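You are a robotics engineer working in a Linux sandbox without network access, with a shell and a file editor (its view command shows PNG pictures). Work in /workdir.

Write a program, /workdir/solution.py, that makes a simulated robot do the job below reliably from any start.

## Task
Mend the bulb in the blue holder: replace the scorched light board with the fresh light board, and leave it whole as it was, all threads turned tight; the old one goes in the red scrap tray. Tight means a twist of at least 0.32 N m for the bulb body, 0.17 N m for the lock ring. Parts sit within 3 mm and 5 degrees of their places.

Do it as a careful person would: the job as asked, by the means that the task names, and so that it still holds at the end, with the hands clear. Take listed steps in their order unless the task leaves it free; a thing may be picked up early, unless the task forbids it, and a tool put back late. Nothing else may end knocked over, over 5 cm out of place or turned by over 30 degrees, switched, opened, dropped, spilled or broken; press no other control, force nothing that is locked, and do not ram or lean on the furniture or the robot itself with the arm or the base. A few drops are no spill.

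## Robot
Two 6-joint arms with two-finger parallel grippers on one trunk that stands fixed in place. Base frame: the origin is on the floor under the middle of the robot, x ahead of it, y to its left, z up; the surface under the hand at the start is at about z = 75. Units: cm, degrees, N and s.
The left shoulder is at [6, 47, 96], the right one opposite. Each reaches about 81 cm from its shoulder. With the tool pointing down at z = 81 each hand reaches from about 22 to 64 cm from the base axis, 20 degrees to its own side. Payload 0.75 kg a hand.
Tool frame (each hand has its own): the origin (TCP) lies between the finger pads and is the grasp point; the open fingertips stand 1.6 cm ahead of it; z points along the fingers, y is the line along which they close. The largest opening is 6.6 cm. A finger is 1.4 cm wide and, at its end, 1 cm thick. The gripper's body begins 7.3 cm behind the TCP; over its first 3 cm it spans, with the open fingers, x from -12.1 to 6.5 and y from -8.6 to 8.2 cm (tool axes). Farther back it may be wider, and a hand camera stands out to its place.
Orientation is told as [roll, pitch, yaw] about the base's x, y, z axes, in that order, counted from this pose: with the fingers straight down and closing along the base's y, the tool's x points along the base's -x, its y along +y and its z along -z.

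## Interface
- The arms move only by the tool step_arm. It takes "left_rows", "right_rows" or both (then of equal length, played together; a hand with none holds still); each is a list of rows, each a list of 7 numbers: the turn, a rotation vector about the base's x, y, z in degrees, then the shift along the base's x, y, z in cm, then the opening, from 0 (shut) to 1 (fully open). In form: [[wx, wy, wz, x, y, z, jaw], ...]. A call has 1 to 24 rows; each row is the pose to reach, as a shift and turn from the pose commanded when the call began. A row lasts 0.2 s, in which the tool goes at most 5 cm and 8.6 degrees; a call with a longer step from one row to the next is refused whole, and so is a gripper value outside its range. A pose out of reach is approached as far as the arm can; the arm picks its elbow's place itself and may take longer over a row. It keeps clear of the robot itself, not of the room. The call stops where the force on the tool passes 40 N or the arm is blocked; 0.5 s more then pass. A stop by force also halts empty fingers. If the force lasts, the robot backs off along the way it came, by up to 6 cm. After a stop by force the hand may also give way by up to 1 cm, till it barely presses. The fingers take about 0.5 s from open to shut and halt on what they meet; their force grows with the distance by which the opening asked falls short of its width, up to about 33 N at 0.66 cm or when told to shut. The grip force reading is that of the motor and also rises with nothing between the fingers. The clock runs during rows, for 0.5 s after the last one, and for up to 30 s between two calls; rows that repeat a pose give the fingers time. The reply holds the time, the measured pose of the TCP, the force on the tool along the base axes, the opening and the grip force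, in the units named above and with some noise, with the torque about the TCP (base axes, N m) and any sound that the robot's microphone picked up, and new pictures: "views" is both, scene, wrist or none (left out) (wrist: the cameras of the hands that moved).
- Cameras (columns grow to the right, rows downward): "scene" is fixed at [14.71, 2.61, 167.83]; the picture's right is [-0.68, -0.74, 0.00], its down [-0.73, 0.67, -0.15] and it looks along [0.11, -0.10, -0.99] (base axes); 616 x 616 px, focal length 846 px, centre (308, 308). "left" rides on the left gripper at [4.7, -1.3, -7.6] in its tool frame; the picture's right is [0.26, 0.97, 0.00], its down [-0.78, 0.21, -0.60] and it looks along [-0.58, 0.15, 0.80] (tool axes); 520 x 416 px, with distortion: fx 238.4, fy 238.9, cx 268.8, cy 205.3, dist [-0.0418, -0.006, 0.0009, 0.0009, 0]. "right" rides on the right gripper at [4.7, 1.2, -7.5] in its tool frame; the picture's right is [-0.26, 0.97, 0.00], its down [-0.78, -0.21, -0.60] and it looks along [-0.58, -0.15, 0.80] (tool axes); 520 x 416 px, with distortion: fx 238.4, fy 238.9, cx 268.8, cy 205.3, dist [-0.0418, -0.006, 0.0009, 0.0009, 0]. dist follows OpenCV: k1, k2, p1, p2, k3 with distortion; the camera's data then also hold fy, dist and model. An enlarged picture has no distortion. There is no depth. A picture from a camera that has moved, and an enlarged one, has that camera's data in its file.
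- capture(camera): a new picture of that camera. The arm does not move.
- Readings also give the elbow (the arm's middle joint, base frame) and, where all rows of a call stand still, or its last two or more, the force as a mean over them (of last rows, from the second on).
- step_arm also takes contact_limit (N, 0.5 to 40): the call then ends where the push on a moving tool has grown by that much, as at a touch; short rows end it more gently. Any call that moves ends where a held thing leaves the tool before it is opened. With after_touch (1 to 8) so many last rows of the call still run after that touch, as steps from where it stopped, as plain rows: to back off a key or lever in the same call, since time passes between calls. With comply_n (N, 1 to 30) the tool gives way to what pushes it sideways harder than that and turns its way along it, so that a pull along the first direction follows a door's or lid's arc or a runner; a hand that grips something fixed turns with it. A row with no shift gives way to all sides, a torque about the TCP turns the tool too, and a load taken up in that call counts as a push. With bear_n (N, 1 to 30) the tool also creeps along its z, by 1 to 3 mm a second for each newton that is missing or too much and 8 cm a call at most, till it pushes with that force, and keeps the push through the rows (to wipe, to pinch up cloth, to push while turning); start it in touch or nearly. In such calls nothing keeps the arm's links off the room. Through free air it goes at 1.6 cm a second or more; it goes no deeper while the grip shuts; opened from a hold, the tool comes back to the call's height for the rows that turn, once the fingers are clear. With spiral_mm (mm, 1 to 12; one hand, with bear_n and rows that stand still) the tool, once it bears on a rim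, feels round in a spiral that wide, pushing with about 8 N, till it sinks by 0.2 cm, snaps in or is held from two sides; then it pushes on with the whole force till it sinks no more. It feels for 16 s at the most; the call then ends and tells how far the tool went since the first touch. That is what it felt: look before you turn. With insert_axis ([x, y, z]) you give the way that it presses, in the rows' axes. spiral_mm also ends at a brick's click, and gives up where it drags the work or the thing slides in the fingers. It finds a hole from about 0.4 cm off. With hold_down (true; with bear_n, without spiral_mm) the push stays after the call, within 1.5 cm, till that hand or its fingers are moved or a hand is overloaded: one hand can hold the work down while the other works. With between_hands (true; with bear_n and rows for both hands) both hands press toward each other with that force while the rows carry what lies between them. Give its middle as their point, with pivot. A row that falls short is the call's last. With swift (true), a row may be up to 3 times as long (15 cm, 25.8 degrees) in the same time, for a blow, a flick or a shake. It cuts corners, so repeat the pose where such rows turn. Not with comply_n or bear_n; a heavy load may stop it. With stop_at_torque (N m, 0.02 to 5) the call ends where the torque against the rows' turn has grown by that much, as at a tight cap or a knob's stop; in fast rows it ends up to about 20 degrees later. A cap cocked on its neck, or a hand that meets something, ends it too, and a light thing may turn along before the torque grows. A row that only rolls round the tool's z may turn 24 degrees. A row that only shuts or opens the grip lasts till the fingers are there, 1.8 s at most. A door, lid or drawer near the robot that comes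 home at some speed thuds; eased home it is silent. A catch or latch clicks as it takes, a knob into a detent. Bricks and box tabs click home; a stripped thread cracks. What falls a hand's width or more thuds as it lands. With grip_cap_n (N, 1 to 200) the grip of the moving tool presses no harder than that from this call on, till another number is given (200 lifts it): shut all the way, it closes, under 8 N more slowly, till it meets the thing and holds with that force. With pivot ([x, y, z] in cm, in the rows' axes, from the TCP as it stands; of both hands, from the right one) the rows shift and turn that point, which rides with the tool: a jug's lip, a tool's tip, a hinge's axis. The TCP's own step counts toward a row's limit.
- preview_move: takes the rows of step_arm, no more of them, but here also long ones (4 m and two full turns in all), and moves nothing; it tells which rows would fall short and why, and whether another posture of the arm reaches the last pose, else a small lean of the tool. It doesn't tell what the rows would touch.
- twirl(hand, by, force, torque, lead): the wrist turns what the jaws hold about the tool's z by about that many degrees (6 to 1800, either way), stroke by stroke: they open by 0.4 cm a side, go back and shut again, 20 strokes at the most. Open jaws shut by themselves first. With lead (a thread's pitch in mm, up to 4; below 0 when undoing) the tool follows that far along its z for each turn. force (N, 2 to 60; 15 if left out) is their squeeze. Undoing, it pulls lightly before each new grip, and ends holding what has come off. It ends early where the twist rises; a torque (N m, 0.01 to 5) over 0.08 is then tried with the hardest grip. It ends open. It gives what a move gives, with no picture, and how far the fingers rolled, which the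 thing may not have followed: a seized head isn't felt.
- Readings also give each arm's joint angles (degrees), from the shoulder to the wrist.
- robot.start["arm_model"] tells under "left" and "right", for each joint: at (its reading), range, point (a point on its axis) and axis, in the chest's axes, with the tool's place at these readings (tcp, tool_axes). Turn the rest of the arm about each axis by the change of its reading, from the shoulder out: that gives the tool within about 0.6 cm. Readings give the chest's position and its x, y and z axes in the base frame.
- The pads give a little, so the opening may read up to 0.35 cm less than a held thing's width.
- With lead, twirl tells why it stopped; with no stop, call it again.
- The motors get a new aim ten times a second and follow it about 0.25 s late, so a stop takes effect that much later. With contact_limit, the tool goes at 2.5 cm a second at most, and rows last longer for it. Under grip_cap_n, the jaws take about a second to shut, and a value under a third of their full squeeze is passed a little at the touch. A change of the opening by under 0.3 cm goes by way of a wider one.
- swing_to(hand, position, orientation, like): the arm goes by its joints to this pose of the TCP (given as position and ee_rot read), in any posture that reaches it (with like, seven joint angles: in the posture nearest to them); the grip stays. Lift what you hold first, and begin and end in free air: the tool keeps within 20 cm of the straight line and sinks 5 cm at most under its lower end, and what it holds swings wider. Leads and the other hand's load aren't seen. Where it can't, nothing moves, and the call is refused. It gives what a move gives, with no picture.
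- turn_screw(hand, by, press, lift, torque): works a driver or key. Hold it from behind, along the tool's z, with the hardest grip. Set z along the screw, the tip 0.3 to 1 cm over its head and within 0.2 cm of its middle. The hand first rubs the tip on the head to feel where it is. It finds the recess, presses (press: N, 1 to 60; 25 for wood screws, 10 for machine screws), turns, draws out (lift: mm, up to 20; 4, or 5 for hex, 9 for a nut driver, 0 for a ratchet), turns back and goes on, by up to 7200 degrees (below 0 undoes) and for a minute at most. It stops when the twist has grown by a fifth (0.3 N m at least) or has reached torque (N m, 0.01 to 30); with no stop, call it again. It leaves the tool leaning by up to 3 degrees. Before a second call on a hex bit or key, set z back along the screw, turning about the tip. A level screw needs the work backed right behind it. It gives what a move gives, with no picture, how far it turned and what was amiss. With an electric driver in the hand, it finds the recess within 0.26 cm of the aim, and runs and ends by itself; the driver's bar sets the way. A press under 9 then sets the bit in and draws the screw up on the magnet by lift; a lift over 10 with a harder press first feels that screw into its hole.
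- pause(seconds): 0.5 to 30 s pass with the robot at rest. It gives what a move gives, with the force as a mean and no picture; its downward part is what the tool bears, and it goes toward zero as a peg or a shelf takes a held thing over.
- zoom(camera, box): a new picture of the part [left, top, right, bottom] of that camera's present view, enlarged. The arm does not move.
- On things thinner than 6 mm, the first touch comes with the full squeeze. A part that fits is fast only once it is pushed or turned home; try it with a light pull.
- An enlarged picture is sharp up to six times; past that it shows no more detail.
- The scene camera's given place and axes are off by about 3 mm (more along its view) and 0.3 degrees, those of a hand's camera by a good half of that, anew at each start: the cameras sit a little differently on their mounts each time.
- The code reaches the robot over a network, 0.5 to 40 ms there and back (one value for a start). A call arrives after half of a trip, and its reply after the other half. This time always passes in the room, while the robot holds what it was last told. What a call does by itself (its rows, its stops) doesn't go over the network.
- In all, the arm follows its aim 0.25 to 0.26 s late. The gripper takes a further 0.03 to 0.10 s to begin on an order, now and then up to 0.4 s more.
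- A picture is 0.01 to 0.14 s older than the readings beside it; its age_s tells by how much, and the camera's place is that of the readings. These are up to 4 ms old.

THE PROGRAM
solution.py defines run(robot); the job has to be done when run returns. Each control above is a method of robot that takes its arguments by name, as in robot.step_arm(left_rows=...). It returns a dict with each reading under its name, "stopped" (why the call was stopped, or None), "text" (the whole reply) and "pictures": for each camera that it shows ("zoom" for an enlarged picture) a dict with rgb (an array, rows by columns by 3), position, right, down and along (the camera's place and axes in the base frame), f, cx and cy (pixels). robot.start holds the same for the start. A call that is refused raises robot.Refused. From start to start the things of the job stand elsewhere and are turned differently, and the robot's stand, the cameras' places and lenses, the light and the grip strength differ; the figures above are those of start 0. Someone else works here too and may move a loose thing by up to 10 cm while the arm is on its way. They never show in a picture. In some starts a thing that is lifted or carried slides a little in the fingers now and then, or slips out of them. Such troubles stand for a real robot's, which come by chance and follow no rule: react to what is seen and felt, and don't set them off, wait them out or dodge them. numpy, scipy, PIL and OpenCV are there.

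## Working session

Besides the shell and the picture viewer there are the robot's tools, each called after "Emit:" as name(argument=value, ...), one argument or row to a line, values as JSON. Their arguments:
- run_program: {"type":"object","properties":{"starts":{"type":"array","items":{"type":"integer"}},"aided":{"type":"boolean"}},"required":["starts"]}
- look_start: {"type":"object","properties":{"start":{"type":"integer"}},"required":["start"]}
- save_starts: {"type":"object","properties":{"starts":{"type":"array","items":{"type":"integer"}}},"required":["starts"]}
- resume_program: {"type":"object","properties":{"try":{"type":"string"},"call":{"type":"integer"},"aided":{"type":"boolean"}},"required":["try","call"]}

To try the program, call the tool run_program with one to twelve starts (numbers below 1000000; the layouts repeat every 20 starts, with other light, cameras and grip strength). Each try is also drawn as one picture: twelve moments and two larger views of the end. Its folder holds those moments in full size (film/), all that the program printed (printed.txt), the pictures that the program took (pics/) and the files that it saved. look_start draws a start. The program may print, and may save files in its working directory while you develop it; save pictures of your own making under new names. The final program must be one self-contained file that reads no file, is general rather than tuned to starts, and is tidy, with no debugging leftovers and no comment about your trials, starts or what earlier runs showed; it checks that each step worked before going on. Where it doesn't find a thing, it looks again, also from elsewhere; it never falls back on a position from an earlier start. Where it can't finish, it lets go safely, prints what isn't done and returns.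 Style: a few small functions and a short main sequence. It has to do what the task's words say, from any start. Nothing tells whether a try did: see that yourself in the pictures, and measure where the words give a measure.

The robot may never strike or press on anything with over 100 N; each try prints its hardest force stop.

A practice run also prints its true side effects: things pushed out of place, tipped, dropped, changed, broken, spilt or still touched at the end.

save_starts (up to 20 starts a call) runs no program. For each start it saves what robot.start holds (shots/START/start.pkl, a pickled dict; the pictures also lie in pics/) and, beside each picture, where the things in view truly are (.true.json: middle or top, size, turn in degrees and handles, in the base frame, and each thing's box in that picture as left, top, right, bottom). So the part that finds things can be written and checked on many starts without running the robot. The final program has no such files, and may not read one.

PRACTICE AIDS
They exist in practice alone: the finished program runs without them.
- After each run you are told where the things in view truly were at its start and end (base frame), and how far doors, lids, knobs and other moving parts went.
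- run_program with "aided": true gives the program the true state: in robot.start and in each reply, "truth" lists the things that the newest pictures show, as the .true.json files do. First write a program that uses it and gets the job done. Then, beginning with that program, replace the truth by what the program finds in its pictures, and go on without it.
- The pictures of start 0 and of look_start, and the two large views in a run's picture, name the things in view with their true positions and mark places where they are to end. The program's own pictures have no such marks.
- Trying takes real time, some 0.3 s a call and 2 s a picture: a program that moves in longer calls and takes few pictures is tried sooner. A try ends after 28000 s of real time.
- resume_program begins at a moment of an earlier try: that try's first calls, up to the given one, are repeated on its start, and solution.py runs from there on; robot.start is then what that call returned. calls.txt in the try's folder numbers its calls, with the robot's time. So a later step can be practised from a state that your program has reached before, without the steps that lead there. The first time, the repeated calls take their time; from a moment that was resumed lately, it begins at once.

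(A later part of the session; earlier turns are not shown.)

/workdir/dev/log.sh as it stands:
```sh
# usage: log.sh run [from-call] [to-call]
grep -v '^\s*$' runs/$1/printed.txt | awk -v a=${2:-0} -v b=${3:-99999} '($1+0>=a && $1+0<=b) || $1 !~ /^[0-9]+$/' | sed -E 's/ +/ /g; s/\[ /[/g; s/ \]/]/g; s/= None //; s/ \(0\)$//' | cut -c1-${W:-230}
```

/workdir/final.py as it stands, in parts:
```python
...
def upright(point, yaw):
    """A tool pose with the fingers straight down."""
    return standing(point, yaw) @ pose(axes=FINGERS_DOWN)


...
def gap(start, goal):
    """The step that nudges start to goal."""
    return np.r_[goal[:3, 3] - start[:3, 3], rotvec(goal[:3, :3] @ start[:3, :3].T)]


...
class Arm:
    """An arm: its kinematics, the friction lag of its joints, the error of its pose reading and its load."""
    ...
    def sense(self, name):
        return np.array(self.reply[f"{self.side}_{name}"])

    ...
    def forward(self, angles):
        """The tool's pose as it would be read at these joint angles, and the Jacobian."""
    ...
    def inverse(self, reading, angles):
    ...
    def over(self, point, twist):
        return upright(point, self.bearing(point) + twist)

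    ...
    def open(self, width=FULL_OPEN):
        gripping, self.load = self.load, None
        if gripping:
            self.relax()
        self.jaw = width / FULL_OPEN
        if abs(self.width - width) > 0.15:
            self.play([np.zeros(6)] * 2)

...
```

Emit:
run_program(
  starts=[6,2,18],
  aided=true,
)

```text
start 6: the program ran to its end; ended at 686 s after 681 calls; force stops 0; side effects: none; picture: runs/028_start6/film.png
truly, at the start (base frame, cm): fresh light board middle [45.5, -20.4, 76.1], turned -33.0 degrees; milky dome middle [46.0, -4.5, 86.6], turned -90.0 degrees; red scrap tray top [43.9, 11.6, 75.4], turned -75.0 degrees; red scrap tray middle [43.9, 11.6, 76.1], turned -75.0 degrees; spring stand iron plug middle [63.7, -14.0, 80.1], turned 90.0 degrees; short stand iron plug middle [63.7, -8.0, 80.1], turned 90.0 degrees; iron strip switch middle [63.6, -2.5, 78.1], turned to -12.0 degrees (shut -12.0, open 12.0)
truly, at the end (base frame, cm): bulb body middle [46.0, -4.5, 80.8], turned -84.0 degrees; fresh light board middle [46.0, -4.5, 85.0], turned -17.0 degrees; milky dome middle [46.0, -4.5, 86.7], turned 174.0 degrees; scorched light board middle [44.4, 11.2, 76.5], turned 1.0 degrees; red scrap tray top [44.1, 11.4, 75.4], turned -75.0 degrees; red scrap tray middle [44.1, 11.4, 76.1], turned -75.0 degrees
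truly, parts that move: iron strip switch turns from -12 (shut) to 12 (open) degrees: -12 at the start, -12 to -12 on the way, -12 at the end
 realign  right = None [0.07 0.03 0.04] [1.   0.98]
667   678  HEARD snap
667   678  lower [[46.04 -4.48 85.92] t2.7 18 snap] False 5 6.62:8 6.58:9 6.57:11 6.58:11 6.48:10 | tool [46.04 -4.45 86.48] t3.3 tw4 F[ 2.   1.  10.3] Mz0.06 w5.79 TRUE [46.  -4.5 84.5] t0 y174.0 (0)
668   678  HEARD pop
669   680  open moved [ 0.32  0.31  1.29  0.66 -0.75  0.01]
672   681  < realign  right = None [ 0.02 -0.03 -0.01] [1.   0.98]
673   681  < on_bulb  dome = [45.96 -4.58 84.56] t2.3 fit [-0.07 -0.05  0.11 -1.36  1.81  0.  ] [0.96] TRUE [46.  -4.5 84.6] t0 y174.0 (0)
673   681 > scrap 
673   681  > search  scrap tray
677   686   < locate  scrap tray = [44.26 11.3  75.32] t0.9  [0.87] TRUE [44.1 11.4 75. ] t0 y-75.0 (0)
677   686  < search = [44.26 11.3  75.32] t0.9 
677   686  > search  scorched board
680   686   < locate  scorched board = None [ 56.74 -12.25  75.  ] t0.7 [0.08 0.2 ] TRUE [44.4  11.2  75.42] t0 y1.0 (-1)
681   686   < locate  scorched board = [44.47 11.2  75.27] t0.2  [0.91 1.  ] TRUE [44.4  11.2  75.42] t0 y1.0 (0)
681   686  < search = [44.47 11.2  75.27] t0.2 
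681   686 END

start 2: the program ran to its end; ended at 758 s after 721 calls; force stops 1, the hardest at 40 N; side effects: none; picture: runs/028_start2/film.png
truly, at the start (base frame, cm): bulb body middle [41.0, 0.5, 80.8], turned -90.0 degrees; fresh light board middle [35.1, 12.9, 76.1], turned 75.0 degrees; milky dome middle [41.0, 0.5, 86.6], turned -90.0 degrees; red scrap tray top [49.4, 16.0, 75.4], turned -77.0 degrees; spring stand iron plug middle [58.7, -9.0, 80.1], turned 90.0 degrees; short stand iron plug middle [58.7, -3.0, 80.1], turned 90.0 degrees; iron strip switch middle [58.6, 2.5, 78.1], turned to -12.0 degrees (shut -12.0, open 12.0); red scrap tray middle [49.4, 16.0, 76.1], turned -77.0 degrees
truly, at the end (base frame, cm): bulb body middle [41.0, 0.5, 80.8], turned -82.0 degrees; fresh light board middle [41.0, 0.5, 85.1], turned 138.0 degrees; milky dome middle [41.0, 0.5, 86.7], turned -47.0 degrees; scorched light board middle [49.8, 15.5, 76.5], turned -74.0 degrees; red scrap tray top [49.7, 15.8, 75.4], turned -77.0 degrees; red scrap tray middle [49.7, 15.8, 76.1], turned -77.0 degrees
truly, parts that move: iron strip switch turns from -12 (shut) to 12 (open) degrees: -12 at the start, -12 to -12 on the way, -12 at the end
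gn  left = None [0.02 0.   0.1 ] [1.   0.98]
707   749  HEARD snap
707   749  lower [[40.72  0.48 85.67] t2.3 18 snap] False 6 6.34:7 6.35:7 6.36:5 6.32:9 6.31:12 6.19:11 | tool [40.72  0.47 86.19] t2.7 tw3 F[-1.8  2.6 11. ] Mz-0.05 w5.81 TRUE [41.   0.5 84.5] t0 y-49.0 (0)
708   750  HEARD pop
709   751  open moved [ 0.17 -0.18  1.44 -0.92 -0.94 -0.08]
712   753  < realign  left = None [-0.07 -0.01 -0.  ] [0.98 0.98]
713   753  < on_bulb  dome = [40.79  0.39 84.57] t3.9 fit [-0.04  0.01  0.12  2.81  2.66  0.  ] [0.81] TRUE [41.   0.5 84.6] t0 y-47.0 (0)
713   753 > scrap 
713   753  > search  scrap tray
717   758   < locate  scrap tray = [49.48 15.67 74.52] t0.6  [0.88] TRUE [49.7 15.8 75. ] t0 y-77.0 (0)
717   758  < search = [49.48 15.67 74.52] t0.6 
717   758  > search  scorched board
720   758   < locate  scorched board = None [51.07 -7.11 75.07] t0.3 [0.16 0.23] TRUE [49.8  15.5  75.42] t0 y-74.0 (-1)
721   758   < locate  scorched board = [49.63 15.41 74.84] t0.1  [0.97 1.  ] TRUE [49.8  15.5  75.42] t0 y-74.0 (0)
721   758  < search = [49.63 15.41 74.84] t0.1 
721   758 END

start 18: the program ran to its end; ended at 439 s after 442 calls; force stops 0; side effects: none; picture: runs/028_start18/film.png
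truly, at the start (base frame, cm): bulb body middle [41.0, 5.5, 80.8], turned -90.0 degrees; fresh light board middle [38.6, -12.3, 76.1], turned -172.0 degrees; milky dome middle [41.0, 5.5, 86.6], turned -90.0 degrees; red scrap tray top [36.7, 23.7, 75.4], turned -90.0 degrees; red scrap tray middle [36.7, 23.7, 76.1], turned -90.0 degrees; spring stand iron plug middle [58.7, -4.0, 80.1], turned 90.0 degrees; short stand iron plug middle [58.7, 2.0, 80.1], turned 90.0 degrees; iron strip switch middle [58.6, 7.5, 78.1], turned to -12.0 degrees (shut -12.0, open 12.0)
truly, at the end (base frame, cm): bulb body middle [41.0, 5.5, 80.8], turned -90.0 degrees; fresh light board middle [41.0, 5.5, 85.0], turned 78.0 degrees; lock ring middle [41.0, 5.5, 84.9], turned 137.0 degrees; milky dome middle [33.2, 12.9, 77.1], turned 59.0 degrees; scorched light board middle [37.1, 23.2, 76.5], turned -78.0 degrees; red scrap tray top [36.8, 23.6, 75.4], turned -91.0 degrees; red scrap tray middle [36.8, 23.6, 76.1], turned -91.0 degrees
truly, parts that move: iron strip switch turns from -12 (shut) to 12 (open) degrees: -12 at the start, -12 to -12 on the way, -12 at the end
 [41.   5.5 84.2] t0 y137.0 (-6)
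430   428   < locate  lock ring = None [37.37 21.49 75.07] t3.5 [0.51 0.1 ] TRUE [41.   5.5 84.2] t0 y137.0 (0)
431   428   < locate  lock ring = None [42.68  7.58 75.  ] t0.5 [0.17 0.24] TRUE [41.   5.5 84.2] t0 y137.0 (0)
432   428   < locate  lock ring = None [42.51  4.42 75.16] t0.3 [0.11 0.17] TRUE [41.   5.5 84.2] t0 y137.0 (0)
433   428   < locate  lock ring = None [38.65  2.91 74.89] t0.5 [0.12 0.19] TRUE [41.   5.5 84.2] t0 y137.0 (0)
434   428   < locate  lock ring = None [40.39 10.91 75.26] t1.1 [0.45 0.21] TRUE [41.   5.5 84.2] t0 y137.0 (0)
435   428   < locate  lock ring = None [ 35.92 -20.2   74.95] t0.3 [0.14 0.05] TRUE [41.   5.5 84.2] t0 y137.0 (-1)
439   433   < locate  lock ring = None [51.03 -2.36 74.87] t0.8 [0.09 0.24] TRUE [41.   5.5 84.2] t0 y137.0 (-5)
440   433   < locate  lock ring = None [35.33 -3.42 75.  ] t0.0 [0. 0.] TRUE [41.   5.5 84.2] t0 y137.0 (-6)
Stopped: the lock ring is nowhere to be seen. Not done: screw the lock ring tight; press the dome on; see that the scorched board still lies in the tray.
442   439 END
```

```bash
cd /workdir; ls runs | tail -3; for r in $(ls runs | tail -3); do echo == $r; sh dev/log.sh $r | grep -E 'MISHAP|STOP|Stopped|END|Error|REFUS|moved|HEARD'; done
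```

```text
028_start18
028_start2
028_start6
== 028_start18
 59 67 open moved [0.09 0.03 0.46 -0.03 -0.28 0.01]
 75 80 HEARD pop
 93 97 open moved [0.06 -0.38 0.58 -0.54 -0.48 0.18]
109 114 grip moved [0.12 -0.01 0.2 -0.14 -0.03 0.1]
125 144 rollback moved [-0.1 0.04 0.26]
154 174 open moved [0.22 -0.21 0.7 -0.3 -0.33 -0.01]
156 176 open moved [0.07 -0.09 0.22 0. 0. 0.]
170 190 HEARD pop
191 208 open moved [0.33 -0.35 0.58 -0.81 -0.89 -0.1]
194 211 open moved [-0.28 -0.18 -0.04 -0.25 0.14 0.]
231 248 open moved [0.36 0.62 1.2 1.36 -0.94 -0.1]
271 289 HEARD snap
272 290 HEARD pop
295 311 grip moved [0.12 -0.1 -0.02 -0.3 -0.33 -0.31]
317 329 open moved [0.06 -0.19 0.74 -0.64 -0.62 -0.42]
318 331 rollback moved [0.1 -0.12 0.2]
337 360 HEARD snap
345 370 rollback moved [0.09 -0.11 0.85]
353 377 grip moved [0.05 0.17 0.01 0.25 0.2 0.1]
370 390 open moved [-0.12 -0.14 0.53 -0.17 -0.27 -4.]
374 392 MISHAP the lock ring doesn't sit right
Stopped: the lock ring is nowhere to be seen. Not done: screw the lock ring tight; press the dome on; see that the scorched board still lies in the tray.
442 439 END
== 028_start2
 58 68 open moved [0.04 0.03 0.36 -0.11 -0.19 0.41]
 70 78 grip moved [0.01 -0.14 0.29 -0.38 -0.16 -0.1]
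 71 79 HEARD pop
 92 98 open moved [0.53 -0.69 1.26 -1.58 -1.17 0.04]
107 111 grip moved [-0.03 0. 0.34 0.11 0.17 -0.]
120 135 open moved [0.07 -0.11 0.2 -0.19 -0.05 0.1]
126 144 grip moved [-0.03 -0.01 -0.23 0. 0. 0.]
148 168 open moved [0.56 -0.6 1.17 -1.77 -1.29 0.88]
164 185 grip moved [0.03 -0.15 0.51 -0.39 -0.15 0.3]
165 186 HEARD pop
187 205 open moved [0.51 -0.48 1.2 -1.25 -1.19 0.01]
203 220 grip moved [0.03 -0.05 0.16 0.22 0.03 0.01]
218 232 HEARD snap
219 233 HEARD pop
220 234 open moved [0.13 -0.15 1.11 -0.8 -0.6 0.01]
228 241 MISHAP the lock ring isn't where it was
249 260 grip moved [-0.12 0.12 -0.01 0.29 0.27 -0.]
261 274 STOP stopped in row 1 (left hand): the force on the tool passed its limit at 40 N (the readings are 
261 274 MISHAP the left hand met something
302 318 rollback moved [-0.08 0.19 -1.36]
313 336 rollback moved [-0.08 0.29 -1.86]
318 341 grip moved [-0.02 0.05 -0.17 0.11 0.17 -0.]
344 367 open moved [0.28 -0.4 1.51 -1.37 -0.96 -0.47]
357 377 grip moved [0.11 -0.1 0.27 -0.29 -0.09 0.1]
370 401 HEARD snap
377 406 open moved [0. -0.04 0.34 -0.28 -0.03 -0.2]
384 416 grip moved [0.12 -0.17 0.48 -0.48 -0.14 -0.]
431 453 MISHAP the lock ring doesn't sit right
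463 480 grip moved [0.05 0.17 -0.2 0.42 0.16 0.1]
464 481 STOP stopped in row 4 (left hand): the held thing left the tool; the commanded pose is now the measu
466 484 MISHAP the lock ring isn't in the fingers
499 518 open moved [0.13 -0.18 0.63 -0.46 -0.23 0.3]
514 543 grip moved [0.06 -0.09 0.33 -0.22 0.03 0.]
537 566 STOP stopped in row 2 (left hand): the held thing left the tool; the commanded pose is now the measu
537 566 MISHAP the left hand met something
538 567 STOP stopped in row 1 (left hand): the held thing left the tool; the commanded pose is now the measu
538 567 MISHAP the left hand met something
570 602 open moved [-0.02 0. -0.22 -0. 0. 0.1]
571 606 rollback moved [0. 0.05 -0.68]
574 609 grip moved [0.16 0.02 0.14 -0.09 -0.3 0.11]
579 621 rollback moved [0.12 0.08 -0.66]
584 626 grip moved [0.16 -0.03 0.16 -0.24 -0.21 -0.4]
614 655 grip moved [0.1 -0.17 0.58 -0.07 -0.12 0.1]
622 669 rollback moved [-0.08 0.04 -0.38]
636 689 rollback moved [0.1 -0.02 0.61]
640 693 grip moved [-0.01 0.01 0.16 0.03 -0.1 -0.1]
707 749 HEARD snap
708 750 HEARD pop
709 751 open moved [0.17 -0.18 1.44 -0.92 -0.94 -0.08]
721 758 END
== 028_start6
 74 74 HEARD pop
 95 94 open moved [0.5 0.5 0.95 1.26 -1.59 -0.25]
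117 115 grip moved [0.07 0.07 -0.12 0.18 -0.08 0.01]
125 131 grip moved [0.06 0.02 0.41 -0.05 0.13 -0.]
134 147 grip moved [0.02 0.01 -0.18 0.01 -0.22 0.]
157 174 open moved [0.1 0.02 0.18 0.07 -0.31 0.]
176 192 grip moved [0.25 0.26 0.72 0.44 -0.55 -0.09]
177 192 HEARD pop
201 214 open moved [0.41 0.56 1.36 1.54 -1.14 -0.24]
203 217 open moved [-0.24 0.16 -0.02 0.15 0.16 -0.01]
222 241 grip moved [0.16 -0.14 0.21 -0.18 -0.22 -0.29]
241 258 open moved [0.36 -0.33 1.15 -0.9 -0.92 -0.17]
265 283 grip moved [0.05 0.03 0.17 -0.1 0.17 -0.2]
282 297 HEARD snap
283 298 HEARD pop
307 320 HEARD thud
307 320 STOP stopped in row 5 (right hand): the held thing left the tool; the commanded pose is now the meas
309 323 MISHAP the lock ring isn't in the fingers
362 372 grip moved [0.16 0.06 -0.05 0.23 -0.22 0.]
371 390 rollback moved [-0.02 0.1 0.9]
378 396 MISHAP the lock ring isn't in the fingers
411 431 open moved [0.21 0.06 0.57 -0.19 -0.31 0.19]
418 440 MISHAP the lock ring isn't in the fingers
460 482 open moved [0.11 0.08 0.17 0.35 -0.27 0.11]
477 499 grip moved [0.03 0.22 0.58 0.19 -0.3 0.21]
523 549 open moved [0.36 0.49 1.3 1.28 -1.11 0.02]
538 561 grip moved [0.09 0.07 0.27 0.22 -0.22 0.01]
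546 573 open moved [0.06 0.19 0.37 0.57 0.1 -0.38]
554 584 STOP stopped in row 5 (right hand): the torque grew by the amount asked; the commanded pose is now t
603 625 grip moved [0.04 -0.04 0.15 0.09 0.04 0.1]
629 645 HEARD snap
667 678 HEARD snap
668 678 HEARD pop
669 680 open moved [0.32 0.31 1.29 0.66 -0.75 0.01]
681 686 END
```

```bash
cd /workdir; t(){ awk -v a=$2 -v b=$3 '$1>=a && $1<=b' runs/$1/trace.txt | sed -E 's/ +/ /g; s/\[ /[/g; s/ \]/]/g; s/ shift//'; }; t 028_start6 168 177; t 028_start6 120 125; t 028_start2 295 303; W=250 sh dev/log.sh 028_start6 280 440
```

```text
168 r 1 step [0. 0. -0.22 -0. -0. -0.] tool [46.06 -4.48 86.74] q [46.1 57.49 33.1 0.68 90.3 -3.67] lag [0.58 0.86 1. 0.06 -2. -0.31] F [2.2 4.4 2.8] w 2.79
169 r 1 step [-0.02 -0.04 -0.2 -0.12 0.07 -0.] tool [46.01 -4.55 86.36] q [46.08 57.51 33.78 0.71 89.88 -3.68] lag [0.46 0.94 1.8 0.29 -1. -0.36] F [-4.7 -5.1 0.5] w 2.79
170 r 1 step [0. 0. -0.14 -0. -0. 0.] tool [45.95 -4.6 86.27] q [46.09 57.59 33.8 0.71 90. -3.68] lag [0.61 0.87 1. -0.12 -1. -0.31] F [-4.2 -3.3 0.8] w 2.79
171 r 1 step [0.05 0.04 -0.14 0.13 -0.15 0.] tool [45.95 -4.62 86.11] q [46.08 57.81 33.69 0.7 90.08 -3.68] lag [0.55 1.16 1.61 -0.1 -2. -0.35] F [-5.5 -5.3 1.5] w 2.79
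172 r 1 step [0.06 0.07 0. 0.19 -0.17 0.] tool [45.99 -4.57 85.78] q [46.09 57.41 35.1 0.7 88.62 -3.74] lag [0.62 1.84 2. -0.19 -2. -0.36] F [8.9 8.3 7.1] w 2.79
173 r 1 step [0.22 0. 0.61 0.27 0.38 -0.48] tool [45.94 -4.46 86.54] q [46.09 57.93 32.61 1.01 90.79 -3.67] lag [-1. 1.21 -1. 1. 1. -0.11] F [-10.6 -10.9 -0.2] w 2.79
174 r 1 step [0.07 -0.06 -0.33 -0.17 0.24 -0.18] tool [46. -4.52 86.3] q [46. 58.28 32.41 1.01 90.82 -3.67] lag [-1.68 1.17 -1. 1. 1. 0.46] F [-9.4 -10. 0.4] w 2.79
175 r relax 2 step [-0.07 0.19 0.88 0.51 -0.8 0.41] tool [46.23 -4.27 87.03] q [46.01 58.66 30.25 1.03 91.87 -3.5] lag [0. 0.85 0. 0. 0. 0.] F [-10.6 -10.6 -1.5] w 2.79
176 r grip 2 step [0. 0. 0. 0. 0. 0.] tool [46.25 -4.26 87.02] q [46.02 58.81 29.99 0.98 91.99 -3.5] lag [0. 1.09 0. 0. 0. 0.] F [-3.2 -2.7 1.6] w 1.14
177 r 1 step [0.03 0.03 0.37 0.11 -0.1 0.] tool [46.2 -4.34 86.96] q [46.02 58.61 30.48 0.92 91.88 -3.5] lag [0. 1.37 -1. 0. 1. 0.] F [6.1 6.4 5.2] w 1.14
120 r relax 2 step [0.01 0.01 0.06 0.04 -0.03 -0.2] tool [46.1 -4.51 86.35] q [45.86 57.92 33. 1.3 90.29 -163.29] lag [0. 0.37 0. 0. 0. 0.] F [-1.9 -2.1 -0.5] w 5.07
121 r open 2 step [0. 0. 0. 0. 0. 0.] tool [45.99 -4.58 86.36] q [45.89 57.94 32.96 1.3 90.67 -163.38] lag [0. 0.08 0. 0. 0. 0.] F [-4.8 -6.5 -2.5] w 6.58
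122 r roll 17 step [0. 0. 0. -3.27 7.8 -323.29] tool [46.02 -4.46 86.57] q [45.92 57.88 32.68 1.38 90.7 159.54] lag [0. -0.22 0. 0. 0. 1.] F [9.7 8.8 0.9] w 6.58
123 r 1 step [-0.04 -0.18 -1.13 -1.11 0.62 2.77] tool [45.98 -4.6 86.42] q [45.95 57.97 32.78 1.1 90.88 157.41] lag [0. 0.86 -1. -1. 1. -1.] F [-7.5 -8.7 -0.4] w 6.58
124 r relax 2 step [-0.03 0.01 0.49 0.34 -0.27 -0.19] tool [46.02 -4.57 86.84] q [45.96 58.29 31.37 1.08 92.09 157.38] lag [0. 1.1 0. 0. 0. 0.] F [-10.9 -11.9 -0.8] w 6.58
125 r grip 2 step [0. 0. 0. 0. 0. 0.] tool [46.04 -4.58 86.83] q [45.92 58.19 31.58 1.12 91.89 157.4] lag [0. 2.06 0. 0. 0. 0.] F [6.3 5. 7.5] w 5.02
295 l 1 step [-0.14 0.18 -0.01 0.53 0.41 -0.] tool [40.81 0.39 86.63] q [52.58 58.85 31.15 -0.19 92.22 -157.69] lag [-1.25 -0.13 -1.4 1.12 1. -0.82] F [-3.1 3. -2.4] w 6.61
296 l relax 2 step [-0.14 -0.03 -0.32 0.3 0.07 -0.11] tool [40.82 0.42 86.38] q [52.55 58.71 31.91 -0.18 91.6 -157.71] lag [0. -0.61 0. 0. 0. 0.] F [7. -8.9 -0.7] w 6.61
297 l grip 2 step [0. 0. 0. 0. 0. 0.] tool [40.82 0.45 86.5] q [52.57 58.73 31.63 -0.29 91.91 -157.7] lag [0. 0.47 0. 0. 0. 0.] F [-2.6 4.5 -0.7] w 5.08
298 l roll 5 step [0. 0. 0. 0.6 -0.09 19.99] tool [40.79 0.47 87.17] q [52.64 58.87 30.09 -0.48 93.5 -137.58] lag [0. 0.71 0. 0. 0. 1.] F [-7.2 7.9 -1.1] w 5.08
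299 l roll 20 step [0. 0. 0.12 9.01 -1.39 299.86] tool [40.88 0.31 86.42] q [52.18 57.53 34.11 0.98 89.59 161.51] lag [0. -0.96 0. 0. 0. 1.] F [11.4 -15.8 -0.5] w 5.01
300 l relax 2 step [-0.08 0.1 -0.97 0.75 0.58 -0.2] tool [40.88 0.32 86.43] q [52.2 57.29 34.57 0.91 89.26 161.62] lag [0. -0.21 0. 0. 0. 0.] F [-0.8 0.5 -2.2] w 5.01
301 l open 2 step [0. 0. 0. 0. 0. 0.] tool [40.77 0.44 86.46] q [52.2 57.26 34.58 0.94 89.71 161.63] lag [0. 0.55 0. 0. 0. 0.] F [-1.7 3.1 -0.2] w 6.63
302 l roll 17 step [0. 0. 0. -12.89 5.73 -321.29] tool [40.69 0.63 85.1] q [52.49 60.27 31.34 -0.08 92.11 -159.1] lag [0. -0.96 0. 0. 0. -1.] F [9.8 -11.2 -1.6] w 6.63
303 l 2 step [0.01 -0.22 1.19 -1.04 -1.27 1.56] tool [40.7 0.39 86.31] q [52.79 58.22 33. -0.56 90.9 -157.58] lag [1. -0.4 1. -1. -1. 1.] F [0.7 0.9 -2.5] w 6.63
282 297 HEARD snap
282 297 lower [[45.93 -4.62 85.73] t0.5 18 snap] False 4 6.70:-0 6.46:0 6.47:-0 6.25:2 | tool [45.97 -4.64 86.25] t1.1 tw4 F[11.4 10.9 2.5] Mz0.01 w1.11 TRUE [46. -4.5 84.02] t1 y-21.0
283 298 HEARD pop
288 302 < realign right [0.03 -0.09 0.01] [1. 0.98]
289 302 < on_bulb fresh board = [45.95 -4.61 83.95] t0.3 fit [-0.08 -0.07 -0. -0.22 0.19 0.] [0.93 0.76] TRUE [45.9 -4.6 83.92] t0 y-21.0
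289 302 > screw_on 
289 302 > fetch right lock ring
292 306 < locate lock ring = [37.06 -20.43 74.9] t0.1 [0.63 0.64] TRUE [37.1 -20.6 75.] t0 y-26.0
294 308 < locate lock ring = [37.08 -20.45 74.94] t0.4 [0.55 0.66] TRUE [37.1 -20.6 75.] t0 y-26.0
302 314 lower [[37.08 -20.45 76.79] t0.0 10] True 8 8.30:2 7.76:3 7.44:4 7.25:3 7.08:2 6.92:3 6.74:3 | tool [36.97 -20.56 76.74] t0.4 tw-5 F[-1.4 -1. 3.] Mz-0.01 w6.59 
307 320 HEARD thud
307 320 STOP stopped in row 5 (right hand): the held thing left the tool; the commanded pose is now the meas
309 323 MISHAP the lock ring isn't in the fingers
309 323 > recover 
309 323 > screw_on 
309 323 > search lock ring
314 327 < locate lock ring [39.46 -12.9 75.08] t0.3 [0. 0.21] TRUE [37.2 -20.7 75.] t0 y16.0
315 327 < locate lock ring = [37.02 -20.78 74.68] t0.7 [0.56 0.54] TRUE [37.2 -20.7 75.] t0 y16.0
315 327 < search = [37.02 -20.78 74.68] t0.7 
315 327 > fetch right lock ring
318 331 < locate lock ring = [37.19 -20.47 74.9] t1.1 [0.6 0.62] TRUE [37.2 -20.7 75.] t0 y16.0
320 333 < locate lock ring = [37.23 -20.49 74.96] t0.9 [0.71 0.62] TRUE [37.2 -20.7 75.] t0 y16.0
328 339 lower [[37.23 -20.49 76.81] t0.0 10] True 8 8.17:3 7.59:3 7.38:2 7.14:3 7.05:3 7.00:3 6.84:2 | tool [37.27 -20.45 76.84] t0.6 tw-15 F[1.3 0.9 2.5] Mz0.03 w6.61 
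335 349 < check_load right held [0.11 -0.02 -0.12 0.09 2.15 0.] [0.5 0.56] -> [46.26 -4.89 88.09] t4.2 TRUE [46.3 -4.9 88.] t3 y-168.0
336 349 < realign right [-0.14 -0. -0.] [1. 0.98]
339 352 < check_load right held [0.07 -0.05 -0.02 -0.38 1.1 -0.01] [0.42 0.7] -> [46.04 -4.39 85.99] t1.7 TRUE [45.9 -4.4 85.9] t2 y-168.0
340 352 < realign right [0.05 0.05 0.04] [1. 0.98]
346 357 settle 0.07 (7 3 -2|0.3) (-21 -26 5|0.5) (14 16 34|1.2) (3 -12 -31|0.2) (-9 -22 -34|0.6) (-5 -4 -16|0.5)
354 363 lower [[46.01 -4.6 85.83] t1.2 8] False 8 6.74:1 6.73:0 6.48:0 6.37:5 6.37:6 6.37:7 6.36:10 | tool [46.1 -4.57 86.36] t1.4 tw154 F[6.6 8.1 9.8] Mz-0.03 w5.12 TRUE [46. -4.5 84.5] t0 y-166.0
355 364 roll 30 tool [46.1 -4.6 86.29] t2.0 tw125 F[9.5 10. 8.1] Mz0.09 w5.10 TRUE [46. -4.5 84.4] t0 y164.0 (0) 
355 364 > tighten right
362 372 grip moved [0.16 0.06 -0.05 0.23 -0.22 0.]
362 372 < take_hold right tool [46.18 -4.5 86.32] t0.6 tw164 F[-1.2 -2.2 0.5] Mz-0.02 w5.08 TRUE [46. -4.5 84.5] t0 y164.0
364 380 roll 300 tool [46.05 -4.4 86.28] t1.2 tw-136 F[-2.4 -1.4 0.] Mz0.07 w5.08 TRUE [46. -4.5 84.3] t0 y-135.0 (0) 
371 390 rollback moved [-0.02 0.1 0.9]
378 396 MISHAP the lock ring isn't in the fingers
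378 396 > recover 
379 397 > screw_on 
379 397 > search lock ring
385 404 < locate lock ring [39.79 -12.31 75.06] t0.4 [0. 0.3] TRUE [46. -4.5 84.3] t0 y-167.0
386 404 < locate lock ring [56.32 -12.48 75.27] t1.3 [0.07 0.23] TRUE [46. -4.5 84.3] t0 y-167.0 (-1)
387 404 < locate lock ring [44.53 11.15 74.45] t0.8 [0.08 0.61] TRUE [46. -4.5 84.3] t0 y-167.0 (-2)
388 404 < locate lock ring [56.4 -23.53 75.34] t0.7 [0.17 0.14] TRUE [46. -4.5 84.3] t0 y-167.0 (-3)
389 404 < locate lock ring [51.99 -29.84 74.91] t1.0 [0.12 0.03] TRUE [46. -4.5 84.3] t0 y-167.0 (-4)
390 404 < locate lock ring [47.97 -6.62 74.97] t0.1 [0.08 0.17] TRUE [46. -4.5 84.3] t0 y-167.0
391 404 < locate lock ring [56.71 -18.86 74.95] t0.3 [0.21 0.18] TRUE [46. -4.5 84.3] t0 y-167.0 (-1)
392 404 < locate lock ring [29.78 -2.56 74.94] t0.8 [0.11 0.05] TRUE [46. -4.5 84.3] t0 y-167.0 (-2)
394 411 < realign right [0.06 -0.02 0.04] [1. 0.98]
395 411 < on_bulb lock ring = [45.99 -4.57 84.39] t1.3 fit [-0.04 -0.04 0.19 -1.16 0.48 -0.] [0.64 0.62] TRUE [46. -4.5 84.3] t0 y-167.0
395 411 < search = [45.99 -4.57 84.39] t1.3 
395 411 > take_off right lock ring
399 416 < realign right [-0.07 -0.01 0.05] [1. 0.99]
405 420 lower [[46.03 -4.54 86.5] t0.0 10] True 6 8.01:3 7.35:2 7.30:3 7.04:2 6.74:1 6.53:2 | tool [46.02 -4.62 86.53] t1.2 tw-156 F[2.1 0.7 1.7] Mz0.01 w6.59 
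407 422 < take_hold right tool [46.03 -4.67 86.54] t1.1 tw-156 F[10.6 11.2 3.1] Mz-0.02 w5.00 TRUE [46. -4.5 84.3] t0 y-167.0
409 428 roll -300 tool [45.91 -4.63 86.61] t2.1 tw164 F[-0.8 -0.3 0.2] Mz-0.01 w5.00 TRUE [46. -4.5 84.4] t0 y152.0 (0) 
411 431 open moved [0.21 0.06 0.57 -0.19 -0.31 0.19]
418 440 MISHAP the lock ring isn't in the fingers
418 440 > recover 
419 442 > screw_on 
419 442 > search lock ring
425 449 < locate lock ring [39.8 -12.31 75.11] t0.5 [0. 0.29] TRUE [46. -4.5 84.4] t0 y152.0
426 449 < locate lock ring [56.32 -12.48 75.35] t1.2 [0.07 0.26] TRUE [46. -4.5 84.4] t0 y152.0 (-1)
427 449 < locate lock ring [44.53 11.16 74.43] t0.8 [0.08 0.61] TRUE [46. -4.5 84.4] t0 y152.0 (-2)
428 449 < locate lock ring [56.41 -23.51 75.39] t0.5 [0.18 0.15] TRUE [46. -4.5 84.4] t0 y152.0 (-3)
429 449 < locate lock ring [51.99 -29.84 74.9] t1.1 [0.13 0.03] TRUE [46. -4.5 84.4] t0 y152.0 (-4)
430 449 < locate lock ring [47.92 -6.66 75.05] t0.2 [0.06 0.23] TRUE [46. -4.5 84.4] t0 y152.0
431 449 < locate lock ring [56.71 -18.85 74.95] t0.4 [0.2 0.2] TRUE [46. -4.5 84.4] t0 y152.0 (-1)
432 449 < locate lock ring [45.14 -4.46 74.68] t0.7 [0.35 0.45] TRUE [46. -4.5 84.4] t0 y152.0
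434 455 < realign right [0.09 0.02 0.03] [1. 0.98]
435 455 < on_bulb lock ring = [45.97 -4.59 84.57] t2.0 fit [-0.06 -0.06 0.37 -1.99 0.21 0.] [0.57 0.7] TRUE [46. -4.5 84.4] t0 y152.0
435 455 < search = [45.97 -4.59 84.57] t2.0 
435 455 > take_off right lock ring
439 460 < realign right [-0.06 -0. 0.02] [1. 0.99]
```

```bash
cd /workdir; cat > dev/x2.py <<'E'
import pickle
def run(robot):
    out=[]; side='right'; a=Arm(robot,side)
    r=robot.swing_to(hand=side,position=[34,-24,100],orientation=[0,0,40],like=[float(x) for x in a.sense('joint angles')]); a.reply=r
    cmd=upright((34,-24,100),40)
    def send(new,n=1,hold=0,tag=''):
        nonlocal cmd
        g=gap(cmd,new); rows=[[*map(float,g[3:]*(k+1)/n),*map(float,g[:3]*(k+1)/n),1.0] for k in range(n)]
        r=robot.step_arm(**{side+'_rows':rows+[rows[-1]]*hold}); a.reply=r; cmd=new
        out.append(dict(cmd=cmd.copy(),q=a.joints,F=a.sense('ft_force'),M=a.sense('moment'),read=a.reading,text=r['text'],stopped=r['stopped'],tag=tag))
    send(a.over((44.6,-5.3,93),0),10,tag='go')
    q=a.inverse(cmd,a.joints)
    for k in range(5): send(cmd,1,3,'still')
    for j,d,n in ((2,.2,1),(4,.12,1),(1,.3,1),(2,.2,4),(4,.12,4)):
        for s in [1]*7+[0]*2+[-1]*10+[0]*2+[1]*3:
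            q[j]+=s*d; send(a.forward(q)[0],n,0,'j%d n%d %+d'%(j,n,s))
    pickle.dump(out,open('x1.pkl','wb'))
    try:
        print(robot.preview_move(right_rows=[[0,0,0,0,0,0,1]])['text'])
        print(robot.preview_move(right_rows=[[0,0,0,30,30,0,1]]))
    except Exception as e: print(e)
E
cat final.py dev/x2.py > solution.py
```

```text
(no output)
```

Emit:
run_program(
  starts=[6],
)

```text
start 6: the program ran to its end; ended at 129 s after 129 calls; force stops 0; side effects: none; picture: runs/029_start6/film.png
truly, at the start (base frame, cm): fresh light board middle [45.5, -20.4, 76.1], turned -33.0 degrees; milky dome middle [46.0, -4.5, 86.6], turned -90.0 degrees; red scrap tray top [43.9, 11.6, 75.4], turned -75.0 degrees; red scrap tray middle [43.9, 11.6, 76.1], turned -75.0 degrees; spring stand iron plug middle [63.7, -14.0, 80.1], turned 90.0 degrees; short stand iron plug middle [63.7, -8.0, 80.1], turned 90.0 degrees; iron strip switch middle [63.6, -2.5, 78.1], turned to -12.0 degrees (shut -12.0, open 12.0)
truly, at the end (base frame, cm): bulb body middle [46.0, -4.5, 80.8], turned -90.0 degrees; fresh light board middle [45.5, -20.4, 76.1], turned -33.0 degrees; milky dome middle [46.0, -4.5, 86.6], turned -90.0 degrees; red scrap tray top [43.9, 11.6, 75.4], turned -75.0 degrees; short stand iron plug middle [63.7, -8.0, 80.1], turned 90.0 degrees; red scrap tray middle [43.9, 11.6, 76.1], turned -75.0 degrees; iron strip switch middle [63.6, -2.5, 78.1], turned to -12.0 degrees (shut -12.0, open 12.0); spring stand iron cord middle [77.1, -4.8, 78.0]; worn green sponge middle [76.8, 3.8, 78.0]; short stand iron cord middle [78.1, -6.3, 77.1]; flux brush middle [79.1, -8.9, 77.0], turned -85.0 degrees; spare led board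 middle [82.0, -0.1, 79.3], turned -93.0 degrees; empty bulb housing middle [70.1, 22.8, 76.9], turned 71.0 degrees; teal sponge middle [79.7, 11.4, 78.3]; spare bulb diffuser middle [84.5, -8.0, 78.3], turned -90.0 degrees; spare led bulb middle [85.9, -0.3, 78.4], turned -93.0 degrees
truly, parts that move: iron strip switch turns from -12 (shut) to 12 (open) degrees: -12 at the start, -12 to -12 on the way, -12 at the end
every row is in reach
{'stopped': None, 'text': 'right hand would fall short: row 1 (row 1: the arm is stretched; short by 41.1 cm and 0.0 degrees; no clear posture reaches the last pose from here)', 'right hand would fall short': 'row 1 (row 1: the arm is stretched; short by 41.1 cm and 0.0 degrees; no clear posture reaches the last pose from here)', 'pictures': {}}
```

```bash
cd /workdir; cat > dev/f6.py <<'E'
import re,pickle,sys
exec(open('/workdir/final.py').read())
np.set_printoptions(precision=2,suppress=True,linewidth=220)
class R: start=pickle.load(open('/workdir/shots/6/start.pkl','rb'))
a=Arm(R,'right')
out=pickle.load(open('/workdir/runs/029_start6/x1.pkl','rb'))
for k,o in enumerate(out):
    q=o['q']; qc=a.inverse(o['cmd'],q); I=[1,2,4]
    print(o['tag'],q[I],(qc-q)[I],'%.0f %.0f'%(o['F'][:2].sum()*.707,o['F'][2]),'%.2f'%((o['M'][1]-o['M'][0])*.707),end=' | ' if k%2==0 else '\n')
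E
python3 dev/f6.py | sed -E 's/ +/ /g; s/\[ /[/g; s/ \]/]/g'
```

```text
go [50.51 36.36 94.35] [0.04 -1.74 0.52] -14 -2 -0.14 | still [50.61 36.09 94.4] [-0.06 -1.47 0.47] -14 -2 -0.15
still [50.62 36.01 94.43] [-0.08 -1.38 0.44] -13 -2 -0.14 | still [50.65 35.97 94.4] [-0.1 -1.35 0.47] -12 -2 -0.11
still [50.67 35.9 94.43] [-0.13 -1.28 0.44] -11 -2 -0.11 | still [50.69 35.86 94.47] [-0.14 -1.24 0.4] -11 -1 -0.11
j2 n1 +1 [51.21 35.32 94.92] [-0.66 -0.49 -0.05] -14 -2 -0.12 | j2 n1 +1 [51.28 35.2 95.03] [-0.73 -0.18 -0.16] -3 0 0.04
j2 n1 +1 [51.58 34.79 95.59] [-1.03 0.44 -0.72] -15 -2 -0.16 | j2 n1 +1 [51.55 35.35 94.99] [-1. 0.07 -0.12] 7 3 0.12
j2 n1 +1 [51.52 35.81 94.71] [-0.97 -0.19 0.17] 8 2 0.14 | j2 n1 +1 [51.87 35. 95.74] [-1.32 0.82 -0.86] -13 -2 -0.11
j2 n1 +1 [51.79 35.98 94.98] [-1.24 0.04 -0.11] 9 2 0.12 | j2 n1 +0 [51.8 35.98 94.98] [-1.25 0.04 -0.11] 10 2 0.15
j2 n1 +0 [51.8 35.99 95.01] [-1.26 0.03 -0.13] 8 2 0.13 | j2 n1 -1 [51.81 35.98 95.06] [-1.26 -0.15 -0.19] -7 -1 -0.16
j2 n1 -1 [51.8 35.99 95.07] [-1.26 -0.36 -0.2] -5 -1 0.03 | j2 n1 -1 [51.83 35.92 95.1] [-1.28 -0.49 -0.23] -4 -2 -0.11
j2 n1 -1 [51.76 36.16 94.59] [-1.21 -0.94 0.28] 11 2 0.11 | j2 n1 -1 [51.82 35.81 95.] [-1.27 -0.78 -0.13] -10 -2 -0.18
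j2 n1 -1 [51.72 36.73 93.92] [-1.18 -1.91 0.95] 8 -0 -0.03 | j2 n1 -1 [51.79 35.59 94.71] [-1.25 -0.97 0.16] -9 -3 -0.13
j2 n1 -1 [51.88 34.77 95.18] [-1.33 -0.35 -0.31] -11 -3 -0.11 | j2 n1 -1 [51.85 34.77 95.01] [-1.3 -0.54 -0.13] -2 -1 0.14
j2 n1 -1 [51.81 34.7 94.9] [-1.26 -0.68 -0.03] 3 0 0.12 | j2 n1 +0 [51.8 34.7 94.81] [-1.25 -0.68 0.06] 5 -0 0.13
j2 n1 +0 [51.79 34.7 94.82] [-1.25 -0.68 0.05] 5 2 0.16 | j2 n1 +1 [51.92 34.1 95.3] [-1.37 0.13 -0.43] -12 -4 -0.11
j2 n1 +1 [51.81 34.26 95.16] [-1.26 0.16 -0.28] 9 3 0.16 | j2 n1 +1 [51.79 34.89 94.71] [-1.24 -0.26 0.16] 10 3 0.18
j4 n1 +1 [51.8 34.88 94.77] [-1.25 -0.26 0.22] 7 2 0.00 | j4 n1 +1 [51.8 34.88 94.77] [-1.25 -0.26 0.34] 7 1 0.01
j4 n1 +1 [51.73 35.06 94.78] [-1.18 -0.43 0.45] 9 2 0.07 | j4 n1 +1 [51.8 35.49 94.91] [-1.25 -0.87 0.44] -5 -2 -0.14
j4 n1 +1 [51.73 35.41 95.2] [-1.18 -0.79 0.27] 3 0 0.08 | j4 n1 +1 [51.67 35.78 94.92] [-1.12 -1.15 0.67] 13 2 0.20
j4 n1 +1 [51.75 35.33 95.75] [-1.21 -0.7 -0.04] -9 -3 -0.14 | j4 n1 +0 [51.77 35.26 95.78] [-1.22 -0.64 -0.07] -9 -3 -0.16
j4 n1 +0 [51.76 35.25 95.79] [-1.21 -0.63 -0.08] -9 -3 -0.16 | j4 n1 -1 [51.75 35.24 95.79] [-1.2 -0.62 -0.2] -8 -2 -0.16
j4 n1 -1 [51.76 34.78 95.8] [-1.22 -0.15 -0.33] -3 -1 0.13 | j4 n1 -1 [51.77 34.77 95.79] [-1.22 -0.15 -0.44] -3 -0 0.11
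j4 n1 -1 [51.76 34.78 95.7] [-1.21 -0.16 -0.47] -1 1 0.17 | j4 n1 -1 [51.76 34.78 95.6] [-1.21 -0.15 -0.49] -0 -0 0.20
j4 n1 -1 [51.7 34.9 95.21] [-1.15 -0.28 -0.22] 10 3 0.16 | j4 n1 -1 [51.68 35.69 94.52] [-1.14 -1.06 0.35] 14 2 0.16
j4 n1 -1 [51.74 35.33 94.83] [-1.19 -0.71 -0.08] -10 -3 -0.13 | j4 n1 -1 [51.75 35.09 94.94] [-1.2 -0.46 -0.31] -11 -4 -0.13
j4 n1 -1 [51.71 35.19 94.5] [-1.16 -0.57 0.01] 3 1 0.16 | j4 n1 +0 [51.71 35.19 94.5] [-1.16 -0.57 0.01] 4 2 0.13
j4 n1 +0 [51.7 35.19 94.51] [-1.15 -0.57 0.] 2 0 0.11 | j4 n1 +1 [51.7 35.19 94.5] [-1.15 -0.56 0.13] 3 -0 0.12
j4 n1 +1 [51.65 35.37 94.3] [-1.1 -0.74 0.45] 12 1 0.15 | j4 n1 +1 [51.71 35.29 94.67] [-1.16 -0.67 0.2] -9 -2 -0.14
j1 n1 +1 [51.66 35.49 94.41] [-0.81 -0.87 0.46] 5 1 0.05 | j1 n1 +1 [51.7 35.41 94.62] [-0.56 -0.79 0.26] -4 0 0.08
j1 n1 +1 [51.68 35.5 94.52] [-0.23 -0.87 0.35] -6 -0 -0.15 | j1 n1 +1 [51.67 35.57 94.39] [0.08 -0.95 0.48] 2 2 0.14
j1 n1 +1 [52.46 35.49 94.81] [-0.41 -0.86 0.06] -8 -1 0.04 | j1 n1 +1 [52.42 36. 94.19] [-0.08 -1.37 0.68] 6 3 0.14
j1 n1 +1 [52.67 35.96 94.18] [-0.02 -1.33 0.69] -7 -0 -0.03 | j1 n1 +0 [52.67 35.96 94.18] [-0.03 -1.34 0.69] -5 1 0.03
j1 n1 +0 [52.68 35.96 94.18] [-0.03 -1.34 0.7] -5 -0 0.02 | j1 n1 -1 [52.89 35.37 94.77] [-0.54 -0.75 0.1] -16 -2 -0.15
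j1 n1 -1 [52.77 35.87 94.29] [-0.72 -1.24 0.59] 10 2 0.12 | j1 n1 -1 [52.8 35.91 94.52] [-1.05 -1.29 0.35] -6 -2 -0.15
j1 n1 -1 [52.77 35.68 94.4] [-1.32 -1.06 0.47] 15 1 0.11 | j1 n1 -1 [52.8 35.59 94.8] [-1.66 -0.96 0.07] -3 -3 -0.14
j1 n1 -1 [52.8 34.26 95.66] [-1.96 0.36 -0.79] 4 -1 0.07 | j1 n1 -1 [52.68 35.16 94.68] [-2.13 -0.53 0.19] 19 0 0.19
j1 n1 -1 [52.69 35.07 94.97] [-2.45 -0.44 -0.1] 6 -2 -0.16 | j1 n1 -1 [51.66 36.17 94.2] [-1.71 -1.54 0.67] 14 -0 -0.10
j1 n1 -1 [51.33 36.19 94.29] [-1.69 -1.56 0.58] 17 0 0.11 | j1 n1 +0 [51.07 36.41 94.04] [-1.43 -1.78 0.83] 8 -1 -0.08
j1 n1 +0 [51.06 36.4 94.04] [-1.41 -1.77 0.82] 8 -2 -0.02 | j1 n1 +1 [51.09 36.28 94.18] [-1.15 -1.66 0.69] -5 -3 -0.11
j1 n1 +1 [51.09 35.97 94.48] [-0.84 -1.35 0.39] -8 -2 -0.07 | j1 n1 +1 [51.03 36.07 94.04] [-0.49 -1.45 0.83] 4 2 0.19
j2 n4 +1 [51.06 35.7 94.44] [-0.51 -0.87 0.43] 7 2 0.14 | j2 n4 +1 [51.11 35.61 94.91] [-0.56 -0.59 -0.04] -4 -0 0.02
j2 n4 +1 [51.09 35.67 94.77] [-0.54 -0.45 0.1] 3 2 0.16 | j2 n4 +1 [51.11 36. 94.7] [-0.57 -0.57 0.17] -4 0 -0.18
j2 n4 +1 [51.1 36.08 94.67] [-0.55 -0.45 0.2] 5 2 0.10 | j2 n4 +1 [51.11 36.1 94.8] [-0.56 -0.28 0.07] 1 1 0.08
j2 n4 +1 [51.09 36.3 94.82] [-0.55 -0.28 0.05] 3 2 0.13 | j2 n4 +0 [51.11 36.31 94.81] [-0.57 -0.29 0.06] 2 2 0.11
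j2 n4 +0 [51.11 36.4 94.8] [-0.56 -0.37 0.07] 3 2 0.11 | j2 n4 -1 [51.16 36.37 94.8] [-0.61 -0.55 0.07] -1 0 -0.04
j2 n4 -1 [51.39 35.77 95.48] [-0.84 -0.15 -0.61] -13 -3 -0.13 | j2 n4 -1 [51.31 36.19 94.77] [-0.76 -0.76 0.1] 7 2 0.16
j2 n4 -1 [51.38 36.16 94.68] [-0.83 -0.94 0.19] -12 -3 -0.16 | j2 n4 -1 [51.46 35.17 95.4] [-0.91 -0.15 -0.53] -10 -1 -0.16
j2 n4 -1 [51.53 34.69 95.39] [-0.98 0.13 -0.51] -4 0 -0.05 | j2 n4 -1 [51.48 35. 95.02] [-0.93 -0.37 -0.15] 9 2 0.16
j2 n4 -1 [51.47 35.29 94.5] [-0.93 -0.86 0.38] -3 -2 -0.11 | j2 n4 -1 [51.5 35.19 94.67] [-0.95 -0.96 0.2] -9 -3 -0.16
j2 n4 -1 [51.58 33.97 95.41] [-1.03 0.05 -0.54] -12 -2 -0.14 | j2 n4 +0 [51.61 33.9 95.41] [-1.06 0.12 -0.54] -10 -2 -0.10
j2 n4 +0 [51.62 33.86 95.45] [-1.07 0.16 -0.57] -8 -2 -0.11 | j2 n4 +1 [51.58 34.39 95.02] [-1.03 -0.17 -0.15] 8 3 0.18
j2 n4 +1 [51.54 34.89 94.67] [-1. -0.47 0.2] 9 2 0.16 | j2 n4 +1 [51.47 35.56 94.28] [-0.92 -0.94 0.59] 11 2 0.13
j4 n4 +1 [51.47 35.58 94.29] [-0.93 -0.95 0.7] 7 1 -0.08 | j4 n4 +1 [51.47 35.6 94.84] [-0.92 -0.97 0.27] -1 -1 -0.03
j4 n4 +1 [51.49 35.49 94.88] [-0.94 -0.86 0.35] -7 -2 -0.19 | j4 n4 +1 [51.46 35.61 94.85] [-0.92 -0.99 0.5] 6 1 0.04
j4 n4 +1 [51.45 35.69 94.85] [-0.9 -1.07 0.62] 11 2 0.13 | j4 n4 +1 [51.4 35.8 94.82] [-0.85 -1.17 0.78] 10 2 0.10
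j4 n4 +1 [51.48 35.66 95.18] [-0.93 -1.04 0.54] -6 -2 -0.13 | j4 n4 +0 [51.46 35.65 95.18] [-0.91 -1.03 0.53] -6 -2 -0.14
j4 n4 +0 [51.48 35.58 95.22] [-0.93 -0.95 0.5] -5 -2 -0.13 | j4 n4 -1 [51.47 35.58 95.2] [-0.92 -0.96 0.39] -5 -2 -0.11
j4 n4 -1 [51.46 35.58 95.2] [-0.92 -0.95 0.27] -3 -1 -0.08 | j4 n4 -1 [51.49 35.2 95.52] [-0.94 -0.58 -0.17] -10 -1 -0.13
j4 n4 -1 [51.51 35.01 95.62] [-0.96 -0.39 -0.38] -9 -2 -0.01 | j4 n4 -1 [51.52 34.9 95.39] [-0.97 -0.27 -0.28] -9 -1 0.06
j4 n4 -1 [51.6 34.67 95.47] [-1.05 -0.05 -0.48] -14 -2 -0.18 | j4 n4 -1 [51.81 34.02 95.71] [-1.27 0.6 -0.84] -1 1 0.18
j4 n4 -1 [51.8 34.28 95.37] [-1.25 0.34 -0.62] 1 1 0.01 | j4 n4 -1 [51.83 34.67 94.64] [-1.28 -0.04 -0.01] 6 1 0.11
j4 n4 -1 [51.79 35.1 94.42] [-1.24 -0.47 0.09] 6 2 0.11 | j4 n4 +0 [51.8 35.1 94.42] [-1.25 -0.47 0.1] 6 1 0.10
j4 n4 +0 [51.79 35.1 94.42] [-1.24 -0.48 0.09] 6 -0 0.06 | j4 n4 +1 [51.75 35.26 94.3] [-1.21 -0.64 0.34] 11 2 0.17
j4 n4 +1 [51.79 35.2 94.62] [-1.25 -0.58 0.13] -4 -2 -0.11 | j4 n4 +1 [51.75 35.27 94.6] [-1.21 -0.64 0.27] 7 0 -0.05
```

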